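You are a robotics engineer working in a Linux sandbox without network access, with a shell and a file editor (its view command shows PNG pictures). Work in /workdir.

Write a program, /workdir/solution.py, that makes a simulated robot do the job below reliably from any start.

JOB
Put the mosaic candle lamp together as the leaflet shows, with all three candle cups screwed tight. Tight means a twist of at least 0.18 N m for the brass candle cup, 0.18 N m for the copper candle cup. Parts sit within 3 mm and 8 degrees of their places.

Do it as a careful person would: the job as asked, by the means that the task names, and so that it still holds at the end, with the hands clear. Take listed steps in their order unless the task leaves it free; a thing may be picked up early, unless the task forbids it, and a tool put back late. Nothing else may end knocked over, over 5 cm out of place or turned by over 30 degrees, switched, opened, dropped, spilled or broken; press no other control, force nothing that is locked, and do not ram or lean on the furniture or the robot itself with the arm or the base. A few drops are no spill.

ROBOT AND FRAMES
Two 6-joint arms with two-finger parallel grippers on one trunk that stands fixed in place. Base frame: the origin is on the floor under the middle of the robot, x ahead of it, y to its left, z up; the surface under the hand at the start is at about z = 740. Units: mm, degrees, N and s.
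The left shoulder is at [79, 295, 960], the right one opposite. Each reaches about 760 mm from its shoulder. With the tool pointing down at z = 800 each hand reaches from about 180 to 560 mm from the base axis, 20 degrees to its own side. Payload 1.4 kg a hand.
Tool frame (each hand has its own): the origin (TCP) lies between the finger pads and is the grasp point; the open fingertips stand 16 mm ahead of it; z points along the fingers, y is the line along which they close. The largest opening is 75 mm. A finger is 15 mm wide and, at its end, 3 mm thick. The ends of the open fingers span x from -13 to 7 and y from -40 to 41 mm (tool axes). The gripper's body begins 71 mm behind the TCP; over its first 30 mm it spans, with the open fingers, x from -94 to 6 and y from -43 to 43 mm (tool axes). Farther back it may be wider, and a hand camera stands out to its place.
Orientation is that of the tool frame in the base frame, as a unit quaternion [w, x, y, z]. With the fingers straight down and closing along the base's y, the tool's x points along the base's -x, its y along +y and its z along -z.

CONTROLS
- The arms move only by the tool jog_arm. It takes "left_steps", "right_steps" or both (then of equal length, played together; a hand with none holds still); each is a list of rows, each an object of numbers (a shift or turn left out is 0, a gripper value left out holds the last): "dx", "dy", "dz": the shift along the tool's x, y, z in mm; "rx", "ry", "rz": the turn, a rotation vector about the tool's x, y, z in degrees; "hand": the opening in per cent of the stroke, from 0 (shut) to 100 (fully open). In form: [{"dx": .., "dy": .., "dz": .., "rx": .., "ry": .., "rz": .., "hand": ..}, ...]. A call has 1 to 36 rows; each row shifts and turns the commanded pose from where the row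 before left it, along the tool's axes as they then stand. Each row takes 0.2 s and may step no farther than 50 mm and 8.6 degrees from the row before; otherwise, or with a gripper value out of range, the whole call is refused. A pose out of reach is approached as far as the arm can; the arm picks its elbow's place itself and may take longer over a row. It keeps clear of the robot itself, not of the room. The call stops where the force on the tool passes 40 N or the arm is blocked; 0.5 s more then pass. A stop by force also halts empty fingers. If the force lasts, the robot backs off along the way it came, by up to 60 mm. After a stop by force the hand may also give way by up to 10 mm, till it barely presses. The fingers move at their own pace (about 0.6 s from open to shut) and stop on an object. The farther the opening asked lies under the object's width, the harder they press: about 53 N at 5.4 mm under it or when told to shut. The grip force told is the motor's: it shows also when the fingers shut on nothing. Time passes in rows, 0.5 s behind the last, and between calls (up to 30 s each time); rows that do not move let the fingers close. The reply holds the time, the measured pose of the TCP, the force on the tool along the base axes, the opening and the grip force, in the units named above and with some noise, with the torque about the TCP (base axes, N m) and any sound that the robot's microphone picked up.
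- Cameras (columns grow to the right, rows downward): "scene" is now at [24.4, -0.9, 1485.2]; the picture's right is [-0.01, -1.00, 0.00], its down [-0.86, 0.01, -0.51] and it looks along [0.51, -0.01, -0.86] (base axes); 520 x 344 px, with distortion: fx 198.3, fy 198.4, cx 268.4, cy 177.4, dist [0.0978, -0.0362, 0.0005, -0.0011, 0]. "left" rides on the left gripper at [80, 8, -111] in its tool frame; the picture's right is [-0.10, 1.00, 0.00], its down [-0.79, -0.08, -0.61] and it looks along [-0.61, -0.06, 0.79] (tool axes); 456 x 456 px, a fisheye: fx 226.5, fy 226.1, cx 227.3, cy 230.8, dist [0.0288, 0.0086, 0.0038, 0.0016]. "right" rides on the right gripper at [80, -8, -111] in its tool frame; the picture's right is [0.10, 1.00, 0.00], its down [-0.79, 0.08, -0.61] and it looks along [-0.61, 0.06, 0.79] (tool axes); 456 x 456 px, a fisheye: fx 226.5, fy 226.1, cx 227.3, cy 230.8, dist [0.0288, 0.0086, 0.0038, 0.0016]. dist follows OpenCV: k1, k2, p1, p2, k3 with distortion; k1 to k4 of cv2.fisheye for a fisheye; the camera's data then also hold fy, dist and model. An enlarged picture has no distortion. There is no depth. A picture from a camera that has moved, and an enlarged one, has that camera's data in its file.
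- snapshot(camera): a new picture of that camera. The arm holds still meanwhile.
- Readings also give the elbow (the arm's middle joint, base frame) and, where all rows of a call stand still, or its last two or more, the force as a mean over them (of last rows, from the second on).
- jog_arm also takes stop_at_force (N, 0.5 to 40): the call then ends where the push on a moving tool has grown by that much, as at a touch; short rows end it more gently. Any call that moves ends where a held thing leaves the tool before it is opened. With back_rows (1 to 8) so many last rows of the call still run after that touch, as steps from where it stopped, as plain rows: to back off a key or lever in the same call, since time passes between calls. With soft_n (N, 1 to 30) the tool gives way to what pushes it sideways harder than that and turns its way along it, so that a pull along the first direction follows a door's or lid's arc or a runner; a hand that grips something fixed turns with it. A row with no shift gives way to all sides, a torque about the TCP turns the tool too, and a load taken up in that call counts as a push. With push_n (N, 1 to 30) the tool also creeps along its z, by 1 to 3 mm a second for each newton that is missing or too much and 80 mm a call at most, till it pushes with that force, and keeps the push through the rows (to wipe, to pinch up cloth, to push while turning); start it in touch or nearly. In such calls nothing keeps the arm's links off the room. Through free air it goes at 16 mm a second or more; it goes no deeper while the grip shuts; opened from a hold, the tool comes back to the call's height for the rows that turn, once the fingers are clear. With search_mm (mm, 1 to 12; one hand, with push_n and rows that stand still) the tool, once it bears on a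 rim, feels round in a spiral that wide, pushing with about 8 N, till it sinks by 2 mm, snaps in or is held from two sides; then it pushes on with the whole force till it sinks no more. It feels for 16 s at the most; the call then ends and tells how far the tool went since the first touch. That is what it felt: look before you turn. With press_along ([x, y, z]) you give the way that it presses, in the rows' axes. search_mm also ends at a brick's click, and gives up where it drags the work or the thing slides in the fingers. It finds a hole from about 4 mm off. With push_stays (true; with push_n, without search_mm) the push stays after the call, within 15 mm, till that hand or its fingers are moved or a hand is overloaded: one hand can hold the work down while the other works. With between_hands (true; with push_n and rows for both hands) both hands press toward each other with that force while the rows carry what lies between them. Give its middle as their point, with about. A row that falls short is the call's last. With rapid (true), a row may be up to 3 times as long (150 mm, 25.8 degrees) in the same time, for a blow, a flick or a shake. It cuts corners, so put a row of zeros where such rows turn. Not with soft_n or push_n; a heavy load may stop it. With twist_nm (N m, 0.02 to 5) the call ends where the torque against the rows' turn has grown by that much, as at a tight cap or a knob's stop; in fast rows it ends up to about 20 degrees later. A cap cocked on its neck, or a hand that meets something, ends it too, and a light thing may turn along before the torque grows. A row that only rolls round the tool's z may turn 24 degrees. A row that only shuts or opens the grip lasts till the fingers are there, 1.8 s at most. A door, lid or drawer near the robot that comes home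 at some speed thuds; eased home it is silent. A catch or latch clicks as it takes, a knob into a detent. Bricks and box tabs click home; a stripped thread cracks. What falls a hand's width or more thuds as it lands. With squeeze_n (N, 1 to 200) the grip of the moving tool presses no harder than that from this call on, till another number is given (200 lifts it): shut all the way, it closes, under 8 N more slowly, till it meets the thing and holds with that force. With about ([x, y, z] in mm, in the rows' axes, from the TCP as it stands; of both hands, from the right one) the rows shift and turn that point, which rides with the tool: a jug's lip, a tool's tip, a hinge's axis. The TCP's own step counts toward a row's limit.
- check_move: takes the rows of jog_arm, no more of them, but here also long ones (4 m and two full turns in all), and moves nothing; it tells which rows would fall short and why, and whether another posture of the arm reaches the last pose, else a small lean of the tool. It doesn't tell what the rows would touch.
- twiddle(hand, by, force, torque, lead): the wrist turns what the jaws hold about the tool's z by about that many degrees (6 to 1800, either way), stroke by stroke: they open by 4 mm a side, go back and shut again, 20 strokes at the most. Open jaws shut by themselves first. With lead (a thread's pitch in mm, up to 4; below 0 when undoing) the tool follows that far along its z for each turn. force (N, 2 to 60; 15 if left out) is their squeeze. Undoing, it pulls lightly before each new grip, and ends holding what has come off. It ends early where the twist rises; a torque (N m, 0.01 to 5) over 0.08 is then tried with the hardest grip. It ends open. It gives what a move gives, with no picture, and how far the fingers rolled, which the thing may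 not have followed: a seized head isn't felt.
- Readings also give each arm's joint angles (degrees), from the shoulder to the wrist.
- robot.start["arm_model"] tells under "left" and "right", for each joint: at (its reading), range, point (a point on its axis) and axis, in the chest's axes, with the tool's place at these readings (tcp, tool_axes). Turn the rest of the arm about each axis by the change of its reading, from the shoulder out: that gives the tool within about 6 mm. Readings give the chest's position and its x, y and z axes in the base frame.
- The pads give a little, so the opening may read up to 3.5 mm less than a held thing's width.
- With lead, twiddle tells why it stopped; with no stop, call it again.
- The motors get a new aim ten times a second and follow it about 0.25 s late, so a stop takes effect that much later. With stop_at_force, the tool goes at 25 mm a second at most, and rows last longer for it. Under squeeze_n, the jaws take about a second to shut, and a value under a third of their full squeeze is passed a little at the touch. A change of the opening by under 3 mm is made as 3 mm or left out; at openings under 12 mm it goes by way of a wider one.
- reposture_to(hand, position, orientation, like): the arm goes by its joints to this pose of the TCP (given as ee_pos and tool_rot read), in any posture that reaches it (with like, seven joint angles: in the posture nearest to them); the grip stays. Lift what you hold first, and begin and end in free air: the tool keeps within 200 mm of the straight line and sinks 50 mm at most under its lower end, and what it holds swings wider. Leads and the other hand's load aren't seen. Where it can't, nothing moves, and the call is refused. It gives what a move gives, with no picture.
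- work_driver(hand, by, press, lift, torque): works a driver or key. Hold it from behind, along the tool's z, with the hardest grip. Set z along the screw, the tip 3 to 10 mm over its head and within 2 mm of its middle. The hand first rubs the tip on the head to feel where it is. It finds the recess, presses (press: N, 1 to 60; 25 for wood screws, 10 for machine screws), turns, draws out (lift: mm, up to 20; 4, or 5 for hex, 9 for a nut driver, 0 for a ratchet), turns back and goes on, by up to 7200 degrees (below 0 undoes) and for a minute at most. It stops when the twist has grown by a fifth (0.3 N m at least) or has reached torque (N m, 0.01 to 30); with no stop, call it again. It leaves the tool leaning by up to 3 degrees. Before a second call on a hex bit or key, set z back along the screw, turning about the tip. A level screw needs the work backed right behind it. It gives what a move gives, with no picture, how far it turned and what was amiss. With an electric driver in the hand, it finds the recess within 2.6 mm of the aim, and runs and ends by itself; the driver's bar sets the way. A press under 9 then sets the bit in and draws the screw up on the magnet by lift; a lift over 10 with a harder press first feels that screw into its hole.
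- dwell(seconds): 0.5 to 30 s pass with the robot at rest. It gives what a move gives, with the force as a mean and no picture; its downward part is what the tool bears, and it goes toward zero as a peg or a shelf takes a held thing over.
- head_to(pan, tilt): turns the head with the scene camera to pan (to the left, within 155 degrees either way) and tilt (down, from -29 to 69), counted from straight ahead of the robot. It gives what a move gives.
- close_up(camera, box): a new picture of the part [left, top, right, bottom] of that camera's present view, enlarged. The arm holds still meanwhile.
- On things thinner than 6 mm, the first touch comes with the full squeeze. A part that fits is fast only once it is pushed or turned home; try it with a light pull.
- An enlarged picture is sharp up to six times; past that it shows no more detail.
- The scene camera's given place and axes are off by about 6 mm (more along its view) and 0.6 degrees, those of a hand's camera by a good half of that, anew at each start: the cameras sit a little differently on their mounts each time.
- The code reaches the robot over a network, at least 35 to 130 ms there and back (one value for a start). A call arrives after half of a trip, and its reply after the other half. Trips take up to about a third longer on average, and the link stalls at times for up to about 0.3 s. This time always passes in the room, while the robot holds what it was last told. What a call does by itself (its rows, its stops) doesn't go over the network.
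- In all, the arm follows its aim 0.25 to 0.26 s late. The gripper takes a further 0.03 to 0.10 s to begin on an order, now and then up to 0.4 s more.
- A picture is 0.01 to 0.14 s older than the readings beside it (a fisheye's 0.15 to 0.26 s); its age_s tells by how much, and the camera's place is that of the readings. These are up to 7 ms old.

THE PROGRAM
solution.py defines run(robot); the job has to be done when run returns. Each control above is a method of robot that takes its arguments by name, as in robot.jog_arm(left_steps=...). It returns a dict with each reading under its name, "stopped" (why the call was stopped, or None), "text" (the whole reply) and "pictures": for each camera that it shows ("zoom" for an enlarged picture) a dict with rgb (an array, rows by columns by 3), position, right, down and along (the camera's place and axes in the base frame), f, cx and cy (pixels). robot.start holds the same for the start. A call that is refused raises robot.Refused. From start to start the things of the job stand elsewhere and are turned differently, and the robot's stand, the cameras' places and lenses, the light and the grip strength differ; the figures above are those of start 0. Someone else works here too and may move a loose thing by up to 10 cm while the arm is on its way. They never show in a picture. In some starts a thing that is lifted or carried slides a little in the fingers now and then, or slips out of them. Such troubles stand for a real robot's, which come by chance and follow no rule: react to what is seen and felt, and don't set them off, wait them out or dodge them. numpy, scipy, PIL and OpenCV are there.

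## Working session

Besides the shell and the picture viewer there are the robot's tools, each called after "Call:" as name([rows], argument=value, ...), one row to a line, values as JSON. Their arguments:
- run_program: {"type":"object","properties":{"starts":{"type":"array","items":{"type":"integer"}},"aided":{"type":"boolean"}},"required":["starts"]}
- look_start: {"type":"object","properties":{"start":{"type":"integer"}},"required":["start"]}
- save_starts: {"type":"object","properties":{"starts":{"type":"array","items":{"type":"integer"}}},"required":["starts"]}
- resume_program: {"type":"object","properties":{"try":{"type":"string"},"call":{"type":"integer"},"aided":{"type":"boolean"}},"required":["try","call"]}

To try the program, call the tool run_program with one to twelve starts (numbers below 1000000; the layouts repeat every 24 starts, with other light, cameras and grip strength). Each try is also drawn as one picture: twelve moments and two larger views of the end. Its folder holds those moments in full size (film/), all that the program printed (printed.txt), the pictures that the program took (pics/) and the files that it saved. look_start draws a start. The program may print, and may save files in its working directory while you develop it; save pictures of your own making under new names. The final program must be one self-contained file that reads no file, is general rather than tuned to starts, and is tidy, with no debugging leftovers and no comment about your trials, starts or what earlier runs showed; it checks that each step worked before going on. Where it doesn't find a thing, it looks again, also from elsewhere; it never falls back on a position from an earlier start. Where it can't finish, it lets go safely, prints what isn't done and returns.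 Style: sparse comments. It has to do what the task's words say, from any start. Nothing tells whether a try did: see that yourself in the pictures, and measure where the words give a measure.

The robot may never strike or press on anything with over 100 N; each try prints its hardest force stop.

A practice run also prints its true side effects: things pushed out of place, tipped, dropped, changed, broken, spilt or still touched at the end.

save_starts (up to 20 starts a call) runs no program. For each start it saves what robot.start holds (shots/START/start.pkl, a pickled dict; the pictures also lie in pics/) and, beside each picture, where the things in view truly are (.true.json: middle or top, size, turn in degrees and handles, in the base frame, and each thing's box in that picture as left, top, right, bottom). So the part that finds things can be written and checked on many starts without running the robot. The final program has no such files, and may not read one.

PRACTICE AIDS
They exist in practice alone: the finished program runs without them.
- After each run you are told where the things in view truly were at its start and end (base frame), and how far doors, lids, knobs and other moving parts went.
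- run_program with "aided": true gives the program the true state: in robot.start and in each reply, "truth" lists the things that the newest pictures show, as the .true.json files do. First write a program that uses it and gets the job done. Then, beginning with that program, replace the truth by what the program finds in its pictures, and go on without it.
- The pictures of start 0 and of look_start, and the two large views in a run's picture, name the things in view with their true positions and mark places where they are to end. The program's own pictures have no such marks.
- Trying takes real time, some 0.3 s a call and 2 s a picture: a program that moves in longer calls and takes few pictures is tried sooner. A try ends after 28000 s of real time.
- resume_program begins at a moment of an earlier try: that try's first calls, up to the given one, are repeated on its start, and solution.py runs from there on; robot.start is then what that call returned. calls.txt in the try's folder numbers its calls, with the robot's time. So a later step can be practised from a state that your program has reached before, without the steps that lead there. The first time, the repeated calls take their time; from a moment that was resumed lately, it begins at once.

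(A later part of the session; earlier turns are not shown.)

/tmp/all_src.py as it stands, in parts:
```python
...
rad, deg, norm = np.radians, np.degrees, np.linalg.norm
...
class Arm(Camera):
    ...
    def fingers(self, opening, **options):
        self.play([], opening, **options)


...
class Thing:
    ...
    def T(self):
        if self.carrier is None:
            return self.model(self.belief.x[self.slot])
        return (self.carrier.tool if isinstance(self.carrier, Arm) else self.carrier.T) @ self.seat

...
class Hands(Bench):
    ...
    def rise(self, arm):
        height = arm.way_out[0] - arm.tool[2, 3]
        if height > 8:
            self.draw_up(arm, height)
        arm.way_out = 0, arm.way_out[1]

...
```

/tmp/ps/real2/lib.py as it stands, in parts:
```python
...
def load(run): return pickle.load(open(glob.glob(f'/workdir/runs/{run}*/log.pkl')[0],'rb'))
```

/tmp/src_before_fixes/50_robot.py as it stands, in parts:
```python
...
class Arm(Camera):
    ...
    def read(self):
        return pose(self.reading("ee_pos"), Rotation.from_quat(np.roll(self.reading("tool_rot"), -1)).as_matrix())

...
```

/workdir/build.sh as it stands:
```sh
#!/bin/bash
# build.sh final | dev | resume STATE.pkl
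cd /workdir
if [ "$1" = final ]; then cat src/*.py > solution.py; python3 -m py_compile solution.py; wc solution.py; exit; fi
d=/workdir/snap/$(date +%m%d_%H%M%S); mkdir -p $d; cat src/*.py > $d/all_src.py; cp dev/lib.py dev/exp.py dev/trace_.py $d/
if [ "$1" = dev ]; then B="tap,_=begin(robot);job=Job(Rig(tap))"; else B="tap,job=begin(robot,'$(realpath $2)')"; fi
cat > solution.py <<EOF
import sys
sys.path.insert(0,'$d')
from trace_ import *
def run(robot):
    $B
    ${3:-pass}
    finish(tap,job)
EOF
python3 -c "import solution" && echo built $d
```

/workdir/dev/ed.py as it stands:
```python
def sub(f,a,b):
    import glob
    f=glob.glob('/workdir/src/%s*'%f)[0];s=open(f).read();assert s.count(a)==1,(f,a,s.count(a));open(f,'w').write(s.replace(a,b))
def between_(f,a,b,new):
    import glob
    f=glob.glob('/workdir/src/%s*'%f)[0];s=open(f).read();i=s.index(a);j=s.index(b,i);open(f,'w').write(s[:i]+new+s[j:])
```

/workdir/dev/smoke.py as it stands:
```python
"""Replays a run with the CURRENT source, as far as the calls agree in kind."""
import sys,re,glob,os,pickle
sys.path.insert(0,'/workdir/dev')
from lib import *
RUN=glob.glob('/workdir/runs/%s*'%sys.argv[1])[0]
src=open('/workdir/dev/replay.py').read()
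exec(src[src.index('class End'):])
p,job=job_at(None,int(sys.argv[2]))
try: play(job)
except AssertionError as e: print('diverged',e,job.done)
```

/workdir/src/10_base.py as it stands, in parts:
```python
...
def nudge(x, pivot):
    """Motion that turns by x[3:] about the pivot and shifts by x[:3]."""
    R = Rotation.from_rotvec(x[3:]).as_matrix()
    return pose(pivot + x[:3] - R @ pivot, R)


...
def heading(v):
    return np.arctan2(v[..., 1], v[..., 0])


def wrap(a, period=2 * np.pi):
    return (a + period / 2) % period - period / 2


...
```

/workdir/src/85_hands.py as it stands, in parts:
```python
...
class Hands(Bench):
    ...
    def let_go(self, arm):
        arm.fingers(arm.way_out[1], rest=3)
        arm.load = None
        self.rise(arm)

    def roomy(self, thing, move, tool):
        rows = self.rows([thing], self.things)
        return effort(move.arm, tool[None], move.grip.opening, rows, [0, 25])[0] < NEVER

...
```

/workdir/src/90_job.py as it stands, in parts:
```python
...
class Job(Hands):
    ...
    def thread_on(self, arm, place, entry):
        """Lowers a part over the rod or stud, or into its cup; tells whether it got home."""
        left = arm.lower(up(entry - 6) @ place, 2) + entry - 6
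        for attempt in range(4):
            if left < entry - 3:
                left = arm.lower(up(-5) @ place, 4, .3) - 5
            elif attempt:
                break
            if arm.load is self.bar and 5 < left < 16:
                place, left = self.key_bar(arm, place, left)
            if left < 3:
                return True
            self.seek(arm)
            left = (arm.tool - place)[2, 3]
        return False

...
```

```bash
cd /workdir; grep -E "TROUBLE|CRASH|GAVE|DONE|STOP|SURVEY|KEYED" runs/037_start*/notes.txt | grep -v "it sank and" | sed 's/runs.037_start//;s/.notes.txt//' | cut -c1-130; grep -h "tighten (np.True\|tighten (True" runs/037_start*/notes.txt | cut -c1-130; cat /tmp/ps/real2/out.txt | cut -c1-250
```

```text
1008:SURVEY 11 17 missing []
1008:TROUBLE 897 the copper cup lies the other way round
1008:DONE
1009:SURVEY 11 17 missing []
1009:TROUBLE 251 the brass bell is not where it was
1009:SURVEY 263 17 missing []
1009:   STOP 393 jog_arm stopped in row 6 (left hand): the held thing left the tool; the commanded pose is now the measured one
1009:TROUBLE 393 the brass bar has slipped
1009:SURVEY 403 17 missing []
1009:   STOP 415 jog_arm stopped in row 7 (left hand): the held thing left the tool; the commanded pose is now the measured one
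1009:TROUBLE 415 the brass bar has slipped
1009:SURVEY 425 17 missing []
1009:   STOP 437 jog_arm stopped in row 6 (left hand): the held thing left the tool; the commanded pose is now the measured one
1009:TROUBLE 437 the brass bar has slipped
1009:SURVEY 447 17 missing []
1009:DONE
1010:SURVEY 11 17 missing []
1010:TROUBLE 61 the brass pan is not where it was
1010:SURVEY 73 17 missing []
1010:   STOP 799 jog_arm stopped in row 7 (right hand): the held thing left the tool; the commanded pose is now the measured one
1010:TROUBLE 799 the brass cup has slipped
1010:SURVEY 809 17 missing []
1010:TROUBLE 813 there is less room round the brass cup than it seemed
1010:DONE
1011:SURVEY 11 17 missing []
1011:TROUBLE 303 a part sticks to the lamp
1011:SURVEY 333 16 missing ['brass bar']
1011:   STOP 579 jog_arm stopped in row 5 (left hand): the held thing left the tool; the commanded pose is now the measured one
1011:TROUBLE 579 the brass cup has slipped
1011:SURVEY 589 17 missing []
1011:DONE
1012:SURVEY 11 17 missing []
1012:TROUBLE 608 the brass cup lies the other way round
1012:DONE
1013:SURVEY 11 17 missing []
1013:TROUBLE 90 the blue shade is not where it was
1013:SURVEY 101 17 missing []
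1013:TROUBLE 909 the copper cup lies the other way round
1013:DONE
1014:SURVEY 11 17 missing []
1014:   STOP 272 jog_arm stopped in row 5 (left hand): the held thing left the tool; the commanded pose is now the measured one
1014:TROUBLE 272 the brass bar has slipped
1014:SURVEY 282 17 missing []
1014:TROUBLE 873 something has been moved
1014:SURVEY 884 17 missing []
1014:DONE
1015:SURVEY 11 17 missing []
1015:TROUBLE 111 the copper cup lies the other way round
1015:TROUBLE 476 the brass column is not where it was
1015:SURVEY 488 17 missing []
1015:DONE
1016:SURVEY 11 17 missing []
1016:   STOP 144 jog_arm stopped in row 6 (left hand): the held thing left the tool; the commanded pose is now the measured one
1016:TROUBLE 144 the painted ball has slipped
1016:SURVEY 154 17 missing []
1016:   STOP 519 jog_arm stopped in row 7 (right hand): the held thing left the tool; the commanded pose is now the measured one
1016:TROUBLE 519 the brass bar has slipped
1016:SURVEY 529 17 missing []
1016:   STOP 972 jog_arm stopped in row 15 (right hand): the held thing left the tool; the commanded pose is now the measured one
1016:TROUBLE 972 the right arm met something
1016:SURVEY 982 17 missing []
1016:DONE
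1017:SURVEY 11 17 missing []
1017:TROUBLE 86 the brass cup lies the other way round
1017:DONE
1018:SURVEY 11 17 missing []
1018:   STOP 98 jog_arm stopped in row 8 (left hand): the held thing left the tool; the commanded pose is now the measured one
1018:TROUBLE 98 the brass bell has slipped
1018:SURVEY 108 17 missing []
1018:TROUBLE 655 the brass cup lies the other way round
1018:   STOP 1272 jog_arm stopped in row 8 (right hand): the held thing left the tool; the commanded pose is now the measured one
1018:TROUBLE 1274 the blue shade has slipped
1018:SURVEY 1294 17 missing []
1018:DONE
1031:SURVEY 11 16 missing ['brass cup']
1031:SURVEY 59 17 missing []
1031:TROUBLE 68 the painted ball is not where it was
1031:SURVEY 80 17 missing []
1031:   STOP 246 jog_arm stopped in row 6 (right hand): the held thing left the tool; the commanded pose is now the measured one
1031:TROUBLE 246 the painted ball has slipped
1031:SURVEY 256 17 missing []
1031:TROUBLE 1139 the white candle is not where it was
1031:SURVEY 1151 17 missing []
1031:DONE
  tighten (True, 43) [-0.03, 0.0, 0.18, 0.24, 0.3, 0.26, 0.2, 0.35, 0.43] [3.7 5.8 0.8]
  tighten (True, 28) [0.05, 0.01, 0.2, 0.31, 0.43, 0.49] [ 1.3 -0.6  1.2]
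  tighten (True, 43) [0.0, 0.02, 0.24, 0.28, 0.29, 0.23, 0.19, 0.32, 0.39] [-0.1  0.4  0.5]
  tighten (True, 28) [0.07, 0.03, 0.16, 0.29, 0.38, 0.51] [2.8 9.9 1. ]
  tighten (True, 13) [0.04, 0.08, 0.45] [-0.7 -0.2  1.5]
  tighten (True, 43) [0.02, 0.01, 0.17, 0.15, 0.18, 0.28, 0.33, 0.37, 0.43] [-0.8  0.1  2.2]
  tighten (True, 33) [0.03, 0.02, 0.2, 0.24, 0.3, 0.41, 0.49] [-0.4  4.8  0.3]
  tighten (True, 33) [0.01, 0.04, 0.2, 0.16, 0.25, 0.34, 0.43] [-1.2 -1.2  1.3]
  tighten (True, 28) [0.0, 0.09, 0.24, 0.25, 0.35, 0.4] [-0.8  0.4 -0.2]
  tighten (True, 28) [0.02, 0.02, 0.15, 0.29, 0.36, 0.43] [2.1 8.3 1. ]
  tighten (True, 23) [0.03, 0.06, 0.28, 0.32, 0.47] [ 0.5 -2.2  1.1]
  tighten (True, 38) [0.0, 0.0, 0.19, 0.25, 0.21, 0.27, 0.36, 0.39] [ 1.3  1.3 -1.4]
  tighten (True, 28) [0.04, 0.01, 0.21, 0.26, 0.38, 0.48] [1.4 2.3 0.4]
  tighten (True, 28) [0.01, 0.05, 0.25, 0.31, 0.39, 0.48] [-0.2 -2.   1.5]
  tighten (True, 23) [0.02, 0.04, 0.3, 0.34, 0.46] [-1.8  0.3  2.2]
  tighten (True, 33) [0.02, 0.02, 0.14, 0.25, 0.32, 0.38, 0.48] [0.3 3.8 0.8]
  tighten (True, 23) [0.0, 0.04, 0.32, 0.33, 0.44] [-0.6 -0.3  1. ]
  tighten (True, 38) [0.02, 0.07, 0.21, 0.27, 0.32, 0.29, 0.23, 0.44] [-0.3  0.4  1.5]
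  tighten (True, 43) [0.02, 0.03, 0.19, 0.12, 0.14, 0.2, 0.3, 0.4, 0.49] [ 6.9 -0.3 -0.7]
  tighten (True, 18) [0.04, 0.04, 0.38, 0.51] [-1.4 -0.6  1.3]
  tighten (True, 48) [0.02, 0.05, 0.22, 0.13, 0.19, 0.26, 0.29, 0.37, 0.37, 0.51] [-1.8 -0.8  1.8]
  tighten (True, 23) [-0.01, 0.04, 0.19, 0.31, 0.38] [-2.2  7.1  0.9]
  tighten (True, 23) [-0.01, 0.09, 0.22, 0.31, 0.47] [0.2 0.8 1.3]
  tighten (True, 43) [0.01, -0.02, 0.17, 0.15, 0.27, 0.3, 0.31, 0.36, 0.44] [0.9 0.2 0.9]
  tighten (True, 28) [0.02, 0.01, 0.21, 0.27, 0.37, 0.47] [0.9 3.8 0.7]
  tighten (True, 33) [0.04, 0.02, 0.21, 0.25, 0.34, 0.41, 0.51] [ 0.1 -1.4  1.1]
  tighten (True, 43) [0.06, 0.04, 0.2, 0.25, 0.24, 0.35, 0.36, 0.43, 0.55] [-0.5 -0.   1.2]
  tighten (True, 28) [0.03, 0.0, 0.18, 0.25, 0.33, 0.45] [ 0.3  4.7 -0.9]
  tighten (True, 33) [0.01, 0.06, 0.16, 0.2, 0.3, 0.34, 0.5] [-2.7  0.4  0. ]
  tighten (True, 38) [0.0, 0.04, 0.17, 0.24, 0.27, 0.33, 0.35, 0.41] [-0.9 -0.4 -0.7]
  tighten (True, 33) [0.0, -0.02, 0.15, 0.21, 0.26, 0.38, 0.45] [2.8 7.3 0. ]
  tighten (True, 28) [0.03, 0.03, 0.17, 0.27, 0.29, 0.5] [ 3.  -3.2 -0.1]
  tighten (True, 33) [0.02, 0.02, 0.18, 0.22, 0.29, 0.31, 0.42] [-1.9 -0.3  0.8]
  tighten (True, 28) [-0.01, 0.05, 0.2, 0.26, 0.35, 0.42] [1.3 4.1 1.7]
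  tighten (True, 23) [0.02, 0.02, 0.23, 0.3, 0.5] [ 0.7 -1.8  0.2]
  tighten (True, 28) [0.02, 0.03, 0.3, 0.28, 0.33, 0.48] [-0.1 -0.6 -0. ]
8 1 FAIL no way to move the brass bell done 0 moves 9 worst 21 stroke 999 234s {'T:moved white candle>[510. -24.]': 1, 'T:slipped white candle>[435.  58.] 90': 1, 'T:slipped brass bell>[ 316. -394.] 180': 1, 'T:no way to move the brass bell': 15}
0 1 FAIL no way to move the brass bell done 0 moves 2 worst 15 stroke 999 273s {'T:slipped brass bell>[331. 113.] 180': 1, 'T:no way to move the brass bell': 15}
1 1 FAIL no way to move the brass bell done 0 moves 7 worst 15 stroke 999 129s {'T:slipped brass bell>[386. 371.] 180': 1, 'T:no way to move the brass bell': 15}
2 1 ok done 16 moves 35 worst 37 stroke 228 112s {'T:slipped brass pan>[390.  29.] 0': 1, 'T:slipped brass bar>[436. 154.] 0': 1, 'T:moved brass column>[588. 341.]': 1, 'T:slipped brass cup>[447. 212.] 88': 1, 'T:slipped blue shade>[ 552. -200.] 0': 
3 1 ok done 16 moves 26 worst 33 stroke 228 83s {'T:moved brass cup>[ 446. -308.]': 1, 'T:slipped copper cup>[ 375. -465.] 88': 1}
4 1 ok done 16 moves 31 worst 29 stroke 228 108s {'T:moved copper cup>[ 622. -386.]': 1, 'T:slipped white candle>[395. 115.] 90': 1}
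5 1 FAIL no way to slide the brass pan done 4 moves 11 worst 21 stroke 999 27s {'T:moved brass bar>[322. 157.]': 1, 'T:slipped brass pan>[455. 450.] 180': 1, 'T:no way to slide the brass pan': 15}
6 1 ok done 16 moves 28 worst 33 stroke 228 93s {'T:slipped brass pan>[563. 286.] 0': 1, 'T:moved brass cup>[ 360. -385.]': 1, 'T:slipped blue shade>[ 673. -479.] 0': 1}
7 1 ok done 16 moves 28 worst 28 stroke 228 136s {'T:moved brass bell>[299. 194.]': 1}
8 1 ok done 16 moves 31 worst 29 stroke 228 87s {'T:moved blue shade>[243.  -7.]': 1, 'T:slipped brass bar>[ 349. -133.] 0': 1, 'T:slipped red shade>[ 386. -340.] 180': 1}
9 1 FAIL no way to slide the brass pan done 6 moves 18 worst 27 stroke 999 69s {'T:slipped painted ball>[311.  73.] 90': 1, 'T:slipped painted ball>[475. 405.] 180': 1, 'T:slipped painted ball>[475. 399.] 180': 1, 'T:moved brass column>[463. -37.]': 
10 1 ok done 16 moves 36 worst 30 stroke 228 143s {'T:moved brass cup>[ 496. -295.]': 1, 'T:slipped brass cup>[ 284. -408.] 180': 1, 'T:slipped brass cup>[ 292. -387.] 88': 1, 'T:slipped copper cup>[450. 113.] 88': 1, 'T:slipped white candle>[721.  3
11 1 ok done 16 moves 35 worst 30 stroke 228 242s {'T:slipped blue shade>[327.  36.] 0': 1, 'T:slipped brass pan>[529. 449.] 0': 1, 'T:moved brass pan>[470. 391.]': 1, 'T:slipped brass cup>[514. -77.] 88': 1, 'T:slipped brass cup>[419. 424.] 88': 1, 
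12 1 ok done 16 moves 28 worst 29 stroke 228 115s {'T:moved brass bar>[677.  91.]': 1, 'T:slipped brass cup>[ 487. -180.] 88': 1}
13 1 ok done 16 moves 28 worst 29 stroke 228 109s {'T:moved brass column>[402. 119.]': 1}
14 1 ok done 16 moves 37 worst 30 stroke 228 162s {'T:slipped painted ball>[558. 322.] 0': 1, 'T:moved brass bar>[607. 136.]': 1, 'T:slipped brass bar>[596. 136.] 0': 1, 'T:slipped brass cup>[ 269. -367.] 180': 1, 'T:slipped brass cup>[ 329. -321.] 8
15 1 FAIL no way to slide the brass pan done 5 moves 10 worst 19 stroke 999 39s {'T:slipped brass pan>[ 400. -473.] 180': 1, 'T:no way to slide the brass pan': 15}
16 1 ok done 16 moves 29 worst 34 stroke 228 119s {'T:slipped brass bar>[585. 241.] 0': 1, 'T:moved brass pan>[478. 326.]': 1, 'T:slipped brass column>[624. 128.] 0': 1, 'T:slipped brass column>[632. 132.] 90': 1}
17 1 FAIL no way to move the blue shade done 13 moves 25 worst 28 stroke 228 99s {'T:moved brass bar>[621. 239.]': 1, 'T:slipped brass bar>[601. 237.] 0': 1, 'T:slipped blue shade>[729. -72.] 180': 1, 'T:no way to move the blue shade': 15}
18 1 FAIL no way to slide the brass pan done 4 moves 8 worst 18 stroke 999 18s {'T:slipped brass column>[534.  48.] 90': 1, 'T:slipped brass pan>[279. 343.] 180': 1, 'T:no way to slide the brass pan': 15}
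19 1 ok done 16 moves 37 worst 39 stroke 228 143s {'T:slipped white candle>[ 637. -335.] 90': 1, 'T:slipped white candle>[372. -52.] 90': 1, 'T:slipped white candle>[376. -84.] 0': 1, 'T:moved painted ball>[527. 206.]': 1, 'T:slipped brass pan>[578. 
20 1 FAIL no way to slide the brass pan done 5 moves 14 worst 15 stroke 999 42s {'T:moved painted ball>[283. 341.]': 1, 'T:slipped brass pan>[244. 176.] 180': 1, 'T:no way to slide the brass pan': 15}
21 1 ok done 16 moves 31 worst 32 stroke 228 84s {'T:moved brass bar>[604. 367.]': 1, 'T:slipped brass bar>[391. 344.] 0': 1, 'T:slipped brass pan>[302. 322.] 0': 1, 'T:slipped brass cup>[ 380. -372.] 88': 1, 'T:slipped red shade>[ 635. -287.] 90': 1
22 1 FAIL no way to move the brass bell done 0 moves 6 worst 15 stroke 999 137s {'T:slipped brass bell>[ 376. -117.] 180': 1, 'T:no way to move the brass bell': 15}
23 1 FAIL no way to slide the brass pan done 4 moves 11 worst 26 stroke 999 22s {'T:moved painted ball>[ 412. -140.]': 1, 'T:slipped painted ball>[ 242. -380.] 0': 1, 'T:slipped brass pan>[649.  65.] 180': 1, 'T:no way to slide the brass pan': 15}
8 2 ok done 16 moves 29 worst 28 stroke 232 72s {'T:moved white candle>[280. 340.]': 1}
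0 2 ok done 16 moves 28 worst 36 stroke 232 68s {'T:moved brass bell>[305.  13.]': 1}
1 2 ok done 16 moves 28 worst 28 stroke 228 87s {'T:moved brass bar>[ 442. -551.]': 1}
2 2 ok done 16 moves 27 worst 31 stroke 228 57s {'T:moved painted ball>[316. 205.]': 1}
3 2 ok done 16 moves 25 worst 33 stroke 76 56s {'T:moved brass pan>[634. 250.]': 1}
4 2 ok done 16 moves 27 worst 30 stroke 228 63s {'T:moved copper cup>[ 473. -167.]': 1}
5 2 ok done 16 moves 26 worst 27 stroke 232 50s {'T:moved brass cup>[332. 416.]': 1}
6 2 ok done 16 moves 28 worst 33 stroke 228 79s {'T:moved brass cup>[ 330. -402.]': 1}
7 2 ok done 16 moves 28 worst 28 stroke 228 49s {'T:moved copper cup>[343.  31.]': 1}
8 2 ok done 16 moves 29 worst 28 stroke 232 48s {'T:moved white candle>[280. 340.]': 1}
9 2 ok done 16 moves 25 worst 20 stroke 228 32s {'T:moved white candle>[ 369. -259.]': 1}
10 2 ok done 16 moves 28 worst 30 stroke 228 70s {'T:moved brass column>[590. 132.]': 1}
11 2 ok done 16 moves 25 worst 23 stroke 228 57s {}
12 2 ok done 16 moves 28 worst 29 stroke 228 74s {'T:moved brass bell>[333. -11.]': 1}
```

View /workdir/runs/037_start1011/film.png

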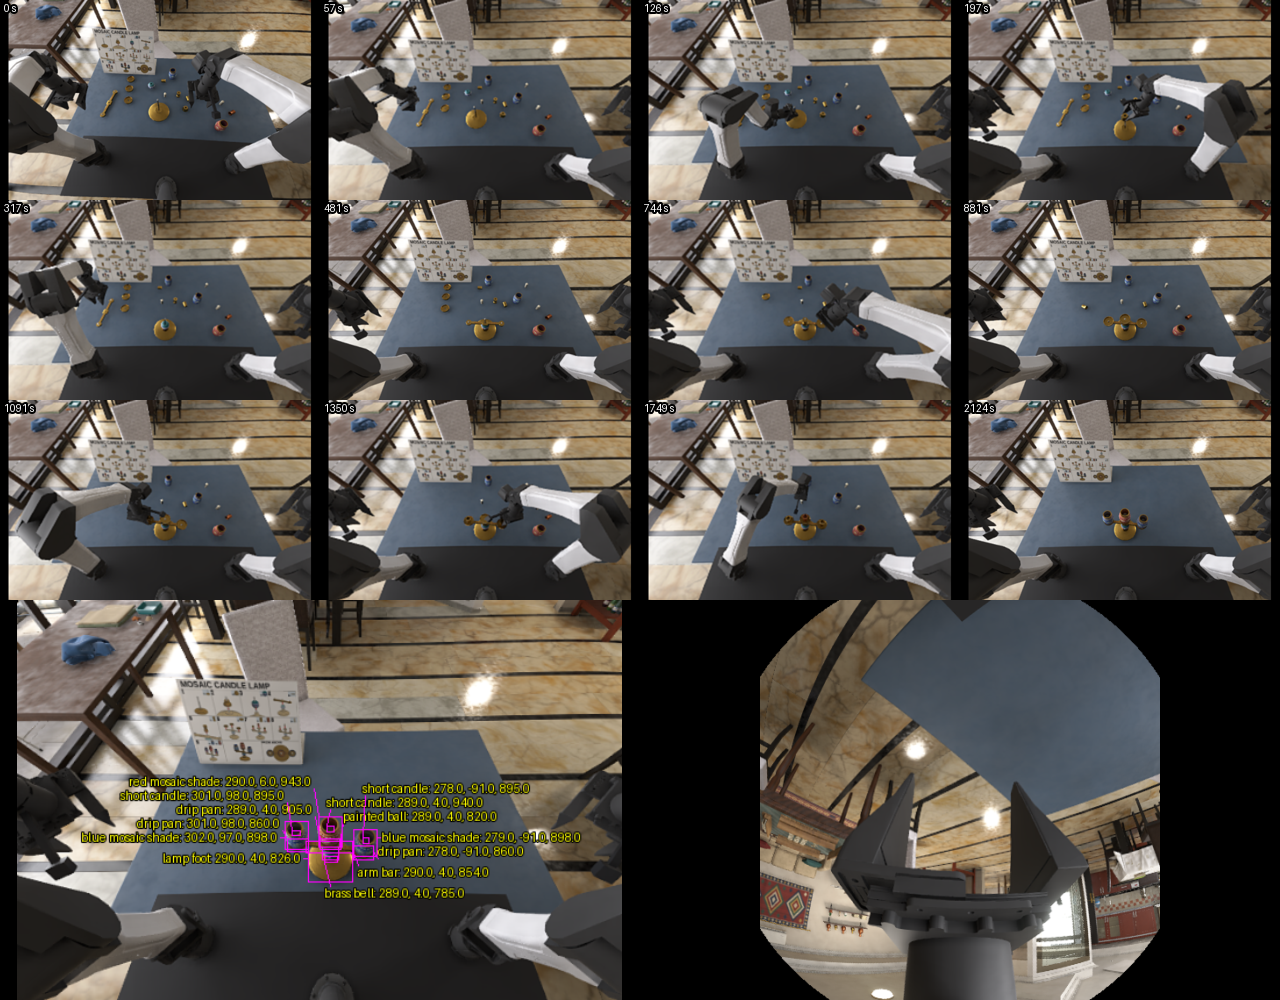

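```bash
cd /workdir; f(){ grep -v "^  fit" runs/037_start$1/notes.txt | grep -B$3 -A$4 "$2" | cut -c1-200; echo ----; }; f 1011 "TROUBLE 303" 14 22; grep "square" runs/037_start1011/notes.txt;  f 1016 "TROUBLE 972" 8 6; f 1018 "TROUBLE 1274" 8 8; python3 - <<'E'
import glob,pickle,re,collections
for f in sorted(glob.glob('/workdir/runs/037*/log.pkl')):
    L=pickle.load(open(f,'rb'));out=[]
    for i,(n,k,r) in enumerate(L):
        for l in r['text'].split('\n') if 'text' in r else []:
            if re.search('sound|hear|thud|crack|click',l): out.append((i,l[:70]))
    print(f.split('/')[3],out)
E
```

```text
  seat True gap 29.8 mid [0.75 0.08 2.79] lean 2.0
  seat True gap 29.8 mid [0.72 1.06 3.88] lean 0.7
  seat True gap 29.8 mid [0.9  1.06 4.83] lean 1.2
  lower 265 2.0/5.0 2.0/1.7 2.0/2.0 2.0/0.4 2.0/2.0 2.0/0.7 2.0/0.1 2.0/0.3 2.0/0.4 -7.0/-2.4 left 8.8 miss [ 0.92 -1.86  8.8   0.05  0.11 -0.02] F [-1.2, 2.7, -2.7]
  seek 266 ['the left tool went since the first touch: [-10.4, 5.5, 0.5]'] gap 29.8
  seat True gap 29.8 mid [0.92 1.38 3.54] lean 0.6
  lower 280 2.0/2.7 2.0/2.4 2.0/2.2 2.0/1.6 2.0/1.3 2.0/0.2 2.0/0.3 -3.6/-0.5 left 8.3 miss [ 1.24  0.69  8.34 -0.04 -0.26  0.27] F [-1.8, 2.9, -1.5]
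  seek 281 ['the left tool went since the first touch: [2.0, 1.5, -46.8]'] gap 29.8
  lower 289 5.8/5.9 4.4/4.6 4.0/5.3 4.0/2.3 4.0/4.4 4.0/1.3 4.0/0.2 -6.1/-1.0 left 8.3 miss [ 0.91  0.43  8.34  0.19 -0.51 -0.2 ] F [-1.9, 3.8, 0.5]
  seek 290 ['the left tool went since the first touch: [0.1, 0.9, 0.0]'] gap 29.8
  lower 293 4.0/1.1 4.0/0.9 -4.1/-0.8 left 8.0 miss [ 2.82  4.32  8.   -0.74 -0.48 -0.23] F [-1.7, -0.8, 5.5]
  seek 294 ['the left tool went since the first touch: [0.5, -1.6, 0.3]'] gap 29.8
  lower 297 4.0/1.0 4.0/0.6 -4.1/-0.7 left 8.2 miss [ 1.95  0.34  8.25  1.65 -0.27 -0.08] F [0.5, -1.5, 6.6]
  seek 298 ['the left tool went since the first touch: [1.4, -0.6, 0.2]'] gap 29.8
TROUBLE 303 a part sticks to the lamp
SURVEY 333 16 missing ['brass bar']
TIME 541.8
CHECKPOINT 02 call 333
  inspect 337 brass bar (array([ 0.3, -1. ,  0. ]), 0.7)
TIME 551.1
CHECKPOINT 03 call 337
TAKE 337 brass column [503. -75. 762.] right 0/30 > 75/30 [288.   2. 854.] w 28 cost 11
  lower 350 4.0/3.9 3.8/2.9 2.0/2.2 left -1.3 miss [-0.74 -0.24 -1.28  0.04 -0.02 -0.1 ] F [0.4, 0.3, 1.0]
  took gap 25.6 truth None
  seat True gap 25.6 mid [ 0.23 -0.1  -2.08] lean 0.5
  seat True gap 25.0 mid [ 0.17  0.52 -2.17] lean 1.1
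  seat True gap 25.0 mid [-0.02 -0.07 -1.65] lean 0.2
  lower 373 2.0/1.5 2.0/1.4 2.0/1.8 2.0/2.9 2.0/3.0 2.0/1.8 2.0/1.2 2.0/0.7 2.0/2.7 2.0/3.4 left -1.9 miss [-0.85  0.07 -1.93  0.03  0.05  0.12] F [1.5, 1.1, -0.7]
  lower 385 9.0/6.7 9.0/9.5 8.0/7.1 6.2/5.8 4.7/5.1 4.0/4.8 4.0/3.1 4.0/5.1 4.0/3.5 4.0/1.5 3.8/0.7 -5.4/-0.8 left 4.0 miss [ 0.56  1.18  3.95  0.5  -0.28 -0.13] F [-1.6, -3.9, 4.9]
  inspect 389 brass column (array([ 1.3, -0.6, -0.3]), 0.6)
TIME 615.1
CHECKPOINT 04 call 389
TAKE 389 brass pan [645. 309. 746.] left 0/30 > -92/30 [293.  97. 854.] w 59.5 cost 13
  lower 407 4.0/-0.6 4.0/2.8 4.0/5.8 2.0/1.5 left 0.1 miss [-0.77 -0.03  0.13  0.03  0.28 -0.01] F [-0.2, 0.1, 0.4]
  took gap 58.2 truth None
  seat True gap 58.2 mid [ 2.67  0.66 13.2 ] lean 0.1
  seat True gap 58.2 mid [ 2.83  0.23 13.31] lean 0.9
----
  square 57 () 23.77076717730001 None
  square 114 (4,) -4.832549944165428 None
  seat True gap 26.2 mid [-3.54  0.1   8.82] lean 88.1
  lower 952 3.0/1.3 3.0/2.8 3.0/2.1 3.0/2.8 3.0/3.2 3.0/2.0 3.0/0.9 -4.2/-1.0 left 5.2 miss [ 0.67 -0.04  5.17  0.01 -0.14  0.3 ] F [0.5, -0.1, 6.3]
  set brass cup truth None
TAKE 955 brass cup [ 461. -124.  754.] right -25/44 > 90/-43 [ 280. -380.  740.] w 27 cost 19
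  lower 968 4.0/4.2 3.6/4.4 left -0.8 miss [ 0.03  0.97 -0.77  0.41 -0.27 -0.16] F [-0.5, -0.2, 0.8]
  took gap 26.0 truth None
  seat True gap 26.0 mid [-3.11  0.53 11.9 ] lean 86.3
   STOP 972 jog_arm stopped in row 15 (right hand): the held thing left the tool; the commanded pose is now the measured one
TROUBLE 972 the right arm met something
SURVEY 982 17 missing []
TIME 1424.2
CHECKPOINT 08 call 982
TAKE 982 brass cup [ 355. -294.  754.] right -28/37 > 94/37 [ 461. -137.  753.] w 27 cost 32
  lower 993 4.0/3.1 3.9/4.3 left -0.4 miss [ 0.45 -0.52 -0.36 -0.14  0.04  0.12] F [-0.4, -0.7, 0.9]
  took gap 25.8 truth None
----
  inspect 1258 white candle (array([-0.3,  0.6,  0.2]), 0.2)
TIME 1900.7
CHECKPOINT 13 call 1258
TAKE 1258 blue shade [ 574. -119.  780.] right 39/30 > 48/30 [292. 151. 858.] w 60 cost 10
  lower 1270 4.0/4.6 3.1/2.6 left 0.5 miss [0.16 0.12 0.53 0.02 0.11 0.03] F [-0.5, 0.2, 1.0]
  took gap 57.7 truth None
   STOP 1272 jog_arm stopped in row 8 (right hand): the held thing left the tool; the commanded pose is now the measured one
  seat False gap 19.1 mid [ 1.67 -0.   -1.55] lean 0.6
TROUBLE 1274 the blue shade has slipped
  seat False gap 19.1 mid [ 1.67 -0.   -1.55] lean 0.1
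  lower 1282 3.0/0.4 -5.0/-1.1 left 58.9 miss [ 3.87  2.16 58.88  0.57 -0.91  0.01] F [-5.7, -2.4, 10.9]
TIME 1941.3
CHECKPOINT 13 call 1284
SURVEY 1294 17 missing []
TIME 1949.3
CHECKPOINT 13 call 1294
TAKE 1294 blue shade [ 597. -103.  780.] right 49/42 > 48/42 [292. 151. 858.] w 60 cost 11
----
037_start1008 []
037_start1009 []
037_start1010 []
037_start1011 []
037_start1012 []
037_start1013 []
037_start1014 []
037_start1015 []
037_start1016 []
037_start1017 []
037_start1018 []
037_start1031 []
```

```bash
cd /workdir; python3 - <<'E'
import sys;sys.path.insert(0,'dev')
from ed import *
sub('90','''            if left < 3:
''','''            if left < 3 + .6 * attempt:
''')
sub('85','''        self.rise(arm)
        if arm.load and arm.gap < 4:
''','''        self.rise(arm)
        if arm.load:
            arm.fingers(0, rest=5)
        if arm.load and arm.gap < 4:
''')
E
cat > /tmp/t_yaw.py <<'E'
import sys;sys.path.insert(0,'/workdir/dev')
from lib import *
for d in sorted(glob.glob('/workdir/runs/%s*'%sys.argv[1])):
    o=[]
    for s in '03 07 08 08s 09 09s 10 11 12 13 16'.split():
        if not os.path.exists(d+'/state_%s.pkl'%s): continue
        j,_=pickle.load(open(d+'/state_%s.pkl'%s,'rb'));f=heading(j.foot.T[:3,0]);b=heading(j.bar.T[:3,0])
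        o.append('%s:%.1f/%.1f'%(s,deg(wrap(f,np.pi/2)),deg(wrap(b-f,np.pi/2))))
    print(d[-4:],' '.join(o))
E
python3 /tmp/t_yaw.py 037
```

```text
1008 03:-21.2/0.1 07:-21.2/-0.5 08:-21.1/-4.2 08s:-21.1/-4.5 09:-21.1/-1.3 09s:-21.1/-1.3 10:-21.1/-1.3 11:-21.1/-0.6 12:-21.1/-0.9 13:-21.1/-0.8 16:-21.1/-0.9
1009 03:-6.5/-0.3 07:-6.4/0.6 08:-6.4/-1.1 08s:-6.4/-2.6 09:-6.4/-2.5 09s:-6.4/-2.5 10:-6.4/-2.5 11:-6.4/-1.9 12:-6.4/-1.8 13:-6.4/-1.8 16:-6.4/-2.6
1010 03:-10.8/0.0 07:-10.8/-1.4 08:-10.8/-8.6 08s:-10.8/-7.8 09:-10.8/-2.8 09s:-10.8/-2.8 10:-10.8/-2.8 11:-10.8/-4.2 12:-10.8/-4.2 13:-10.8/-4.1 16:-10.8/-4.3
1011 03:-4.6/2.0 07:-4.6/0.7 08:-4.5/-2.8 08s:-4.5/-2.7 09:-4.5/-1.7 09s:-4.5/-1.7 10:-4.5/-1.7 11:-4.5/-2.2 12:-4.5/-2.5 13:-4.5/-2.5 16:-4.5/-2.7
1012 03:22.0/0.0 07:22.1/-0.3 08:22.1/-2.5 08s:22.1/-6.0 09:22.1/-1.0 09s:22.1/-1.0 10:22.1/-1.0 11:22.1/-0.7 12:22.1/-1.5 13:22.1/-1.5 16:22.1/-1.5
1013 03:4.7/0.0 07:4.6/-0.5 08:4.6/-3.4 08s:4.6/-5.1 09:4.6/-0.5 09s:4.6/-0.5 10:4.6/-0.5 11:4.6/-1.7 12:4.6/-1.4 13:4.6/-1.4 16:4.7/-1.6
1014 03:27.1/-0.2 07:27.1/-0.1 08:27.1/-0.6 08s:27.1/-7.6 09:27.1/-0.6 09s:27.1/-0.6 10:27.1/-0.6 11:27.1/-0.4 12:27.1/-0.2 13:27.1/-0.2 16:27.1/-0.6
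1015 03:-42.8/0.0 07:-42.8/-0.6 08:-42.8/-4.8 08s:-42.8/-3.7 09:-42.8/2.5 09s:-42.8/2.5 10:-42.8/2.5 11:-42.8/-3.0 12:-42.8/-2.8 13:-42.8/-2.9 16:-42.8/-2.7
1016 03:2.4/0.1 07:2.3/0.0 08:2.3/-4.3 08s:2.3/-5.0 09:2.4/-0.5 09s:2.4/-0.5 10:2.4/-0.5 11:2.4/0.2 12:2.4/-0.8 13:2.4/-0.7 16:2.4/-0.7
1017 03:-25.4/0.2 07:-25.4/-0.6 08:-25.4/-6.2 08s:-25.4/-5.7 09:-25.4/-0.7 09s:-25.4/-0.7 10:-25.4/-0.6 11:-25.4/-1.4 12:-25.4/-2.3 13:-25.4/-2.2 16:-25.4/-2.2
1018 03:0.3/0.1 07:0.3/-1.2 08:0.3/-4.6 08s:0.3/-6.1 09:0.3/-0.6 09s:0.3/-0.6 10:0.3/-0.6 11:0.3/-0.8 12:0.3/-2.2 13:0.3/-2.2 16:0.3/-2.2
1031 03:1.9/0.3 07:1.9/-0.6 08:1.9/-5.0 08s:1.9/-4.6 09:2.0/-0.4 09s:2.0/-0.4 10:2.0/-0.4 11:2.0/-2.1 12:2.0/-0.9 13:2.0/-1.0 16:2.0/-1.3
```

```bash
cd /workdir; python3 - <<'E'
import sys;sys.path.insert(0,'dev')
from ed import *
between_('90','        """Tightening has swung the bar','        turn = nudge(np.r_[np.zeros(5), angle], rod','''        """Tightening swings the bar within its play; this swings it back by the cup at T, with a degree to spare for the centre cup."""
        rod = self.foot.T
        angle = np.clip(wrap(heading(rod[:3, 0]) - heading((T - rod)[:3, 3]), np.pi / 2) + rad(1), 0, rad(7))
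''')
E
cat > dev/margins.py <<'E'
import glob,pickle,re,collections,sys,numpy as np
S=collections.defaultdict(list);F=[];M=collections.defaultdict(list)
for d in sorted(glob.glob('/workdir/runs/%s*'%sys.argv[1])):
    L=pickle.load(open(d+'/log.pkl','rb'));N=open(d+'/notes.txt').read().split('\n')
    takes=[(int(l.split()[1]),' '.join(l.split()[2:4])) for l in N if l.startswith('TAKE')]
    for i,(n,k,r) in enumerate(L):
        for h in('left','right'):
            if h+'_wrist_force' in r: F.append((round(float(np.linalg.norm(r[h+'_wrist_force'])),1),d[-4:],i,h,([t for c,t in takes if c<=i] or [''])[-1],r[h+'_wrist_force']))
    cur=None;best={}
    for l in N:
        if l.startswith('TAKE'): cur=l.split()[3];S[cur].append([0,d[-4:],l.split()[1]])
        if l.startswith('  seek'): S[cur][-1][0]+=1
        m=re.match(r'  fit (\d+)_\d+_(\S+) (\w+ \w+)? ?m(\S+) n (\d+)',l)
        if m: key=(m[1],m[2],m[3]);best[key]=max(best.get(key,0),float(m[4]))
    for (c,w,t),v in best.items(): M[t].append((v,d[-4:],c))
for k,v in S.items(): print(k,'seeks',sorted(collections.Counter(x[0] for x in v).items()),[x for x in v if x[0]>3])
seen=set()
for f in sorted(F,reverse=True):
    if (f[1],f[2]//30) not in seen and len(seen)<16: seen.add((f[1],f[2]//30));print(f)
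for k,v in M.items(): v.sort();print(k,len(v),np.percentile([x[0] for x in v],[1,5,50]).round(2),v[:6])
E
python3 dev/margins.py 037
```

```text
bell seeks [(0, 16), (1, 3)] []
foot seeks [(0, 12)] []
ball seeks [(0, 18), (1, 1)] []
bar seeks [(0, 24), (1, 4), (2, 1), (3, 1), (5, 1)] [[5, '1011', '226']]
column seeks [(0, 17), (1, 1)] []
pan seeks [(0, 42)] []
shade seeks [(0, 49)] []
cup seeks [(0, 108), (1, 2)] []
candle seeks [(0, 43)] []
(25.4, '1010', 135, 'right', 'brass pan', [-4.2, 0.1, 25.0])
(22.6, '1017', 325, 'left', 'brass bar', [-5.3, -1.6, 21.9])
(22.3, '1013', 635, 'right', 'brass cup', [-0.8, -2.5, 22.1])
(20.6, '1012', 800, 'right', 'brass cup', [-1.4, 1.8, 20.5])
(20.2, '1014', 318, 'left', 'brass bar', [2.1, -2.9, 19.9])
(19.4, '1009', 86, 'right', 'brass column', [-3.7, 0.2, 19.0])
(19.2, '1008', 925, 'right', 'copper cup', [-1.3, -1.7, 19.1])
(18.9, '1011', 1148, 'left', 'white candle', [-4.3, 2.6, 18.2])
(18.6, '1018', 649, 'right', 'blue shade', [-1.4, -0.9, 18.5])
(18.4, '1013', 376, 'left', 'brass bar', [0.4, -3.5, 18.1])
(18.4, '1008', 567, 'right', 'blue shade', [-1.8, -3.7, 17.9])
(18.4, '1008', 345, 'left', 'brass bar', [-0.1, 8.4, 16.4])
(18.3, '1017', 1239, 'left', 'blue shade', [-0.9, 2.0, 18.2])
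(18.3, '1014', 1317, 'right', 'blue shade', [-3.9, -9.8, 14.9])
(18.1, '1011', 1370, 'right', 'blue shade', [-1.5, -1.4, 18.0])
(18.1, '1010', 1010, 'right', 'copper cup', [-5.8, -1.1, 17.1])
None 24 [0.43 0.44 0.81] [(0.43, '1014', '0013'), (0.43, '1014', '0036'), (0.47, '1013', '0034'), (0.72, '1018', '0033'), (0.75, '1010', '0033'), (0.77, '1016', '0013')]
white candle 462 [0.66 0.75 0.96] [(0.63, '1015', '1105'), (0.64, '1012', '1238'), (0.65, '1017', '1151'), (0.65, '1031', '1292'), (0.66, '1011', '1237'), (0.66, '1012', '1151')]
painted ball 173 [0.48 0.69 0.83] [(0, '1031', '0067'), (0.06, '1031', '0068'), (0.65, '1013', '0255'), (0.66, '1018', '0278'), (0.67, '1016', '0232'), (0.68, '1013', '0231')]
brass pan 445 [0.59 0.64 0.82] [(0, '1010', '0060'), (0.03, '1010', '0061'), (0.53, '1011', '0436'), (0.59, '1015', '0627'), (0.59, '1015', '0645'), (0.6, '1031', '0598')]
red shade 121 [0.69 0.73 0.88] [(0.67, '1012', '1422'), (0.69, '1018', '1449'), (0.7, '1015', '1337'), (0.71, '1017', '1307'), (0.72, '1008', '1312'), (0.72, '1011', '1424')]
blue shade 284 [0.29 0.75 0.86] [(0, '1013', '0089'), (0, '1013', '0090'), (0.16, '1018', '1275'), (0.32, '1018', '1273'), (0.32, '1018', '1276'), (0.45, '1018', '1274')]
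brass foot 481 [0.58 0.64 0.79] [(0.52, '1012', '1218'), (0.54, '1012', '1213'), (0.56, '1009', '1192'), (0.58, '1011', '1214'), (0.58, '1011', '1219'), (0.58, '1014', '1007')]
brass bell 167 [0.4  0.63 0.86] [(0, '1009', '0250'), (0.02, '1009', '0251'), (0.6, '1011', '0140'), (0.61, '1011', '0136'), (0.61, '1011', '0171'), (0.62, '1009', '0278')]
brass bar 707 [0.47 0.56 0.76] [(0.34, '1009', '0656'), (0.34, '1009', '0676'), (0.41, '1009', '0672'), (0.43, '1010', '0648'), (0.44, '1012', '0561'), (0.44, '1018', '0472')]
brass column 165 [0.48 0.69 0.79] [(0.04, '1015', '0475'), (0.17, '1015', '0476'), (0.65, '1009', '0544'), (0.65, '1009', '0546'), (0.65, '1009', '0555'), (0.67, '1013', '0444')]
brass cup 965 [0.52 0.62 0.86] [(0.17, '1010', '0832'), (0.25, '1014', '0538'), (0.36, '1016', '0996'), (0.37, '1008', '0749'), (0.41, '1016', '0990'), (0.49, '1016', '0988')]
copper cup 468 [0.57 0.68 0.86] [(0.34, '1014', '0923'), (0.42, '1014', '0920'), (0.49, '1014', '0927'), (0.52, '1016', '1184'), (0.56, '1008', '0929'), (0.57, '1014', '0924')]
```

```bash
cd /workdir; python3 dev/smoke.py 037_start1011 120 2>&1 | tail -2; ./build.sh dev
```

```text
end 120 End()
built /workdir/snap/1227_170730
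```

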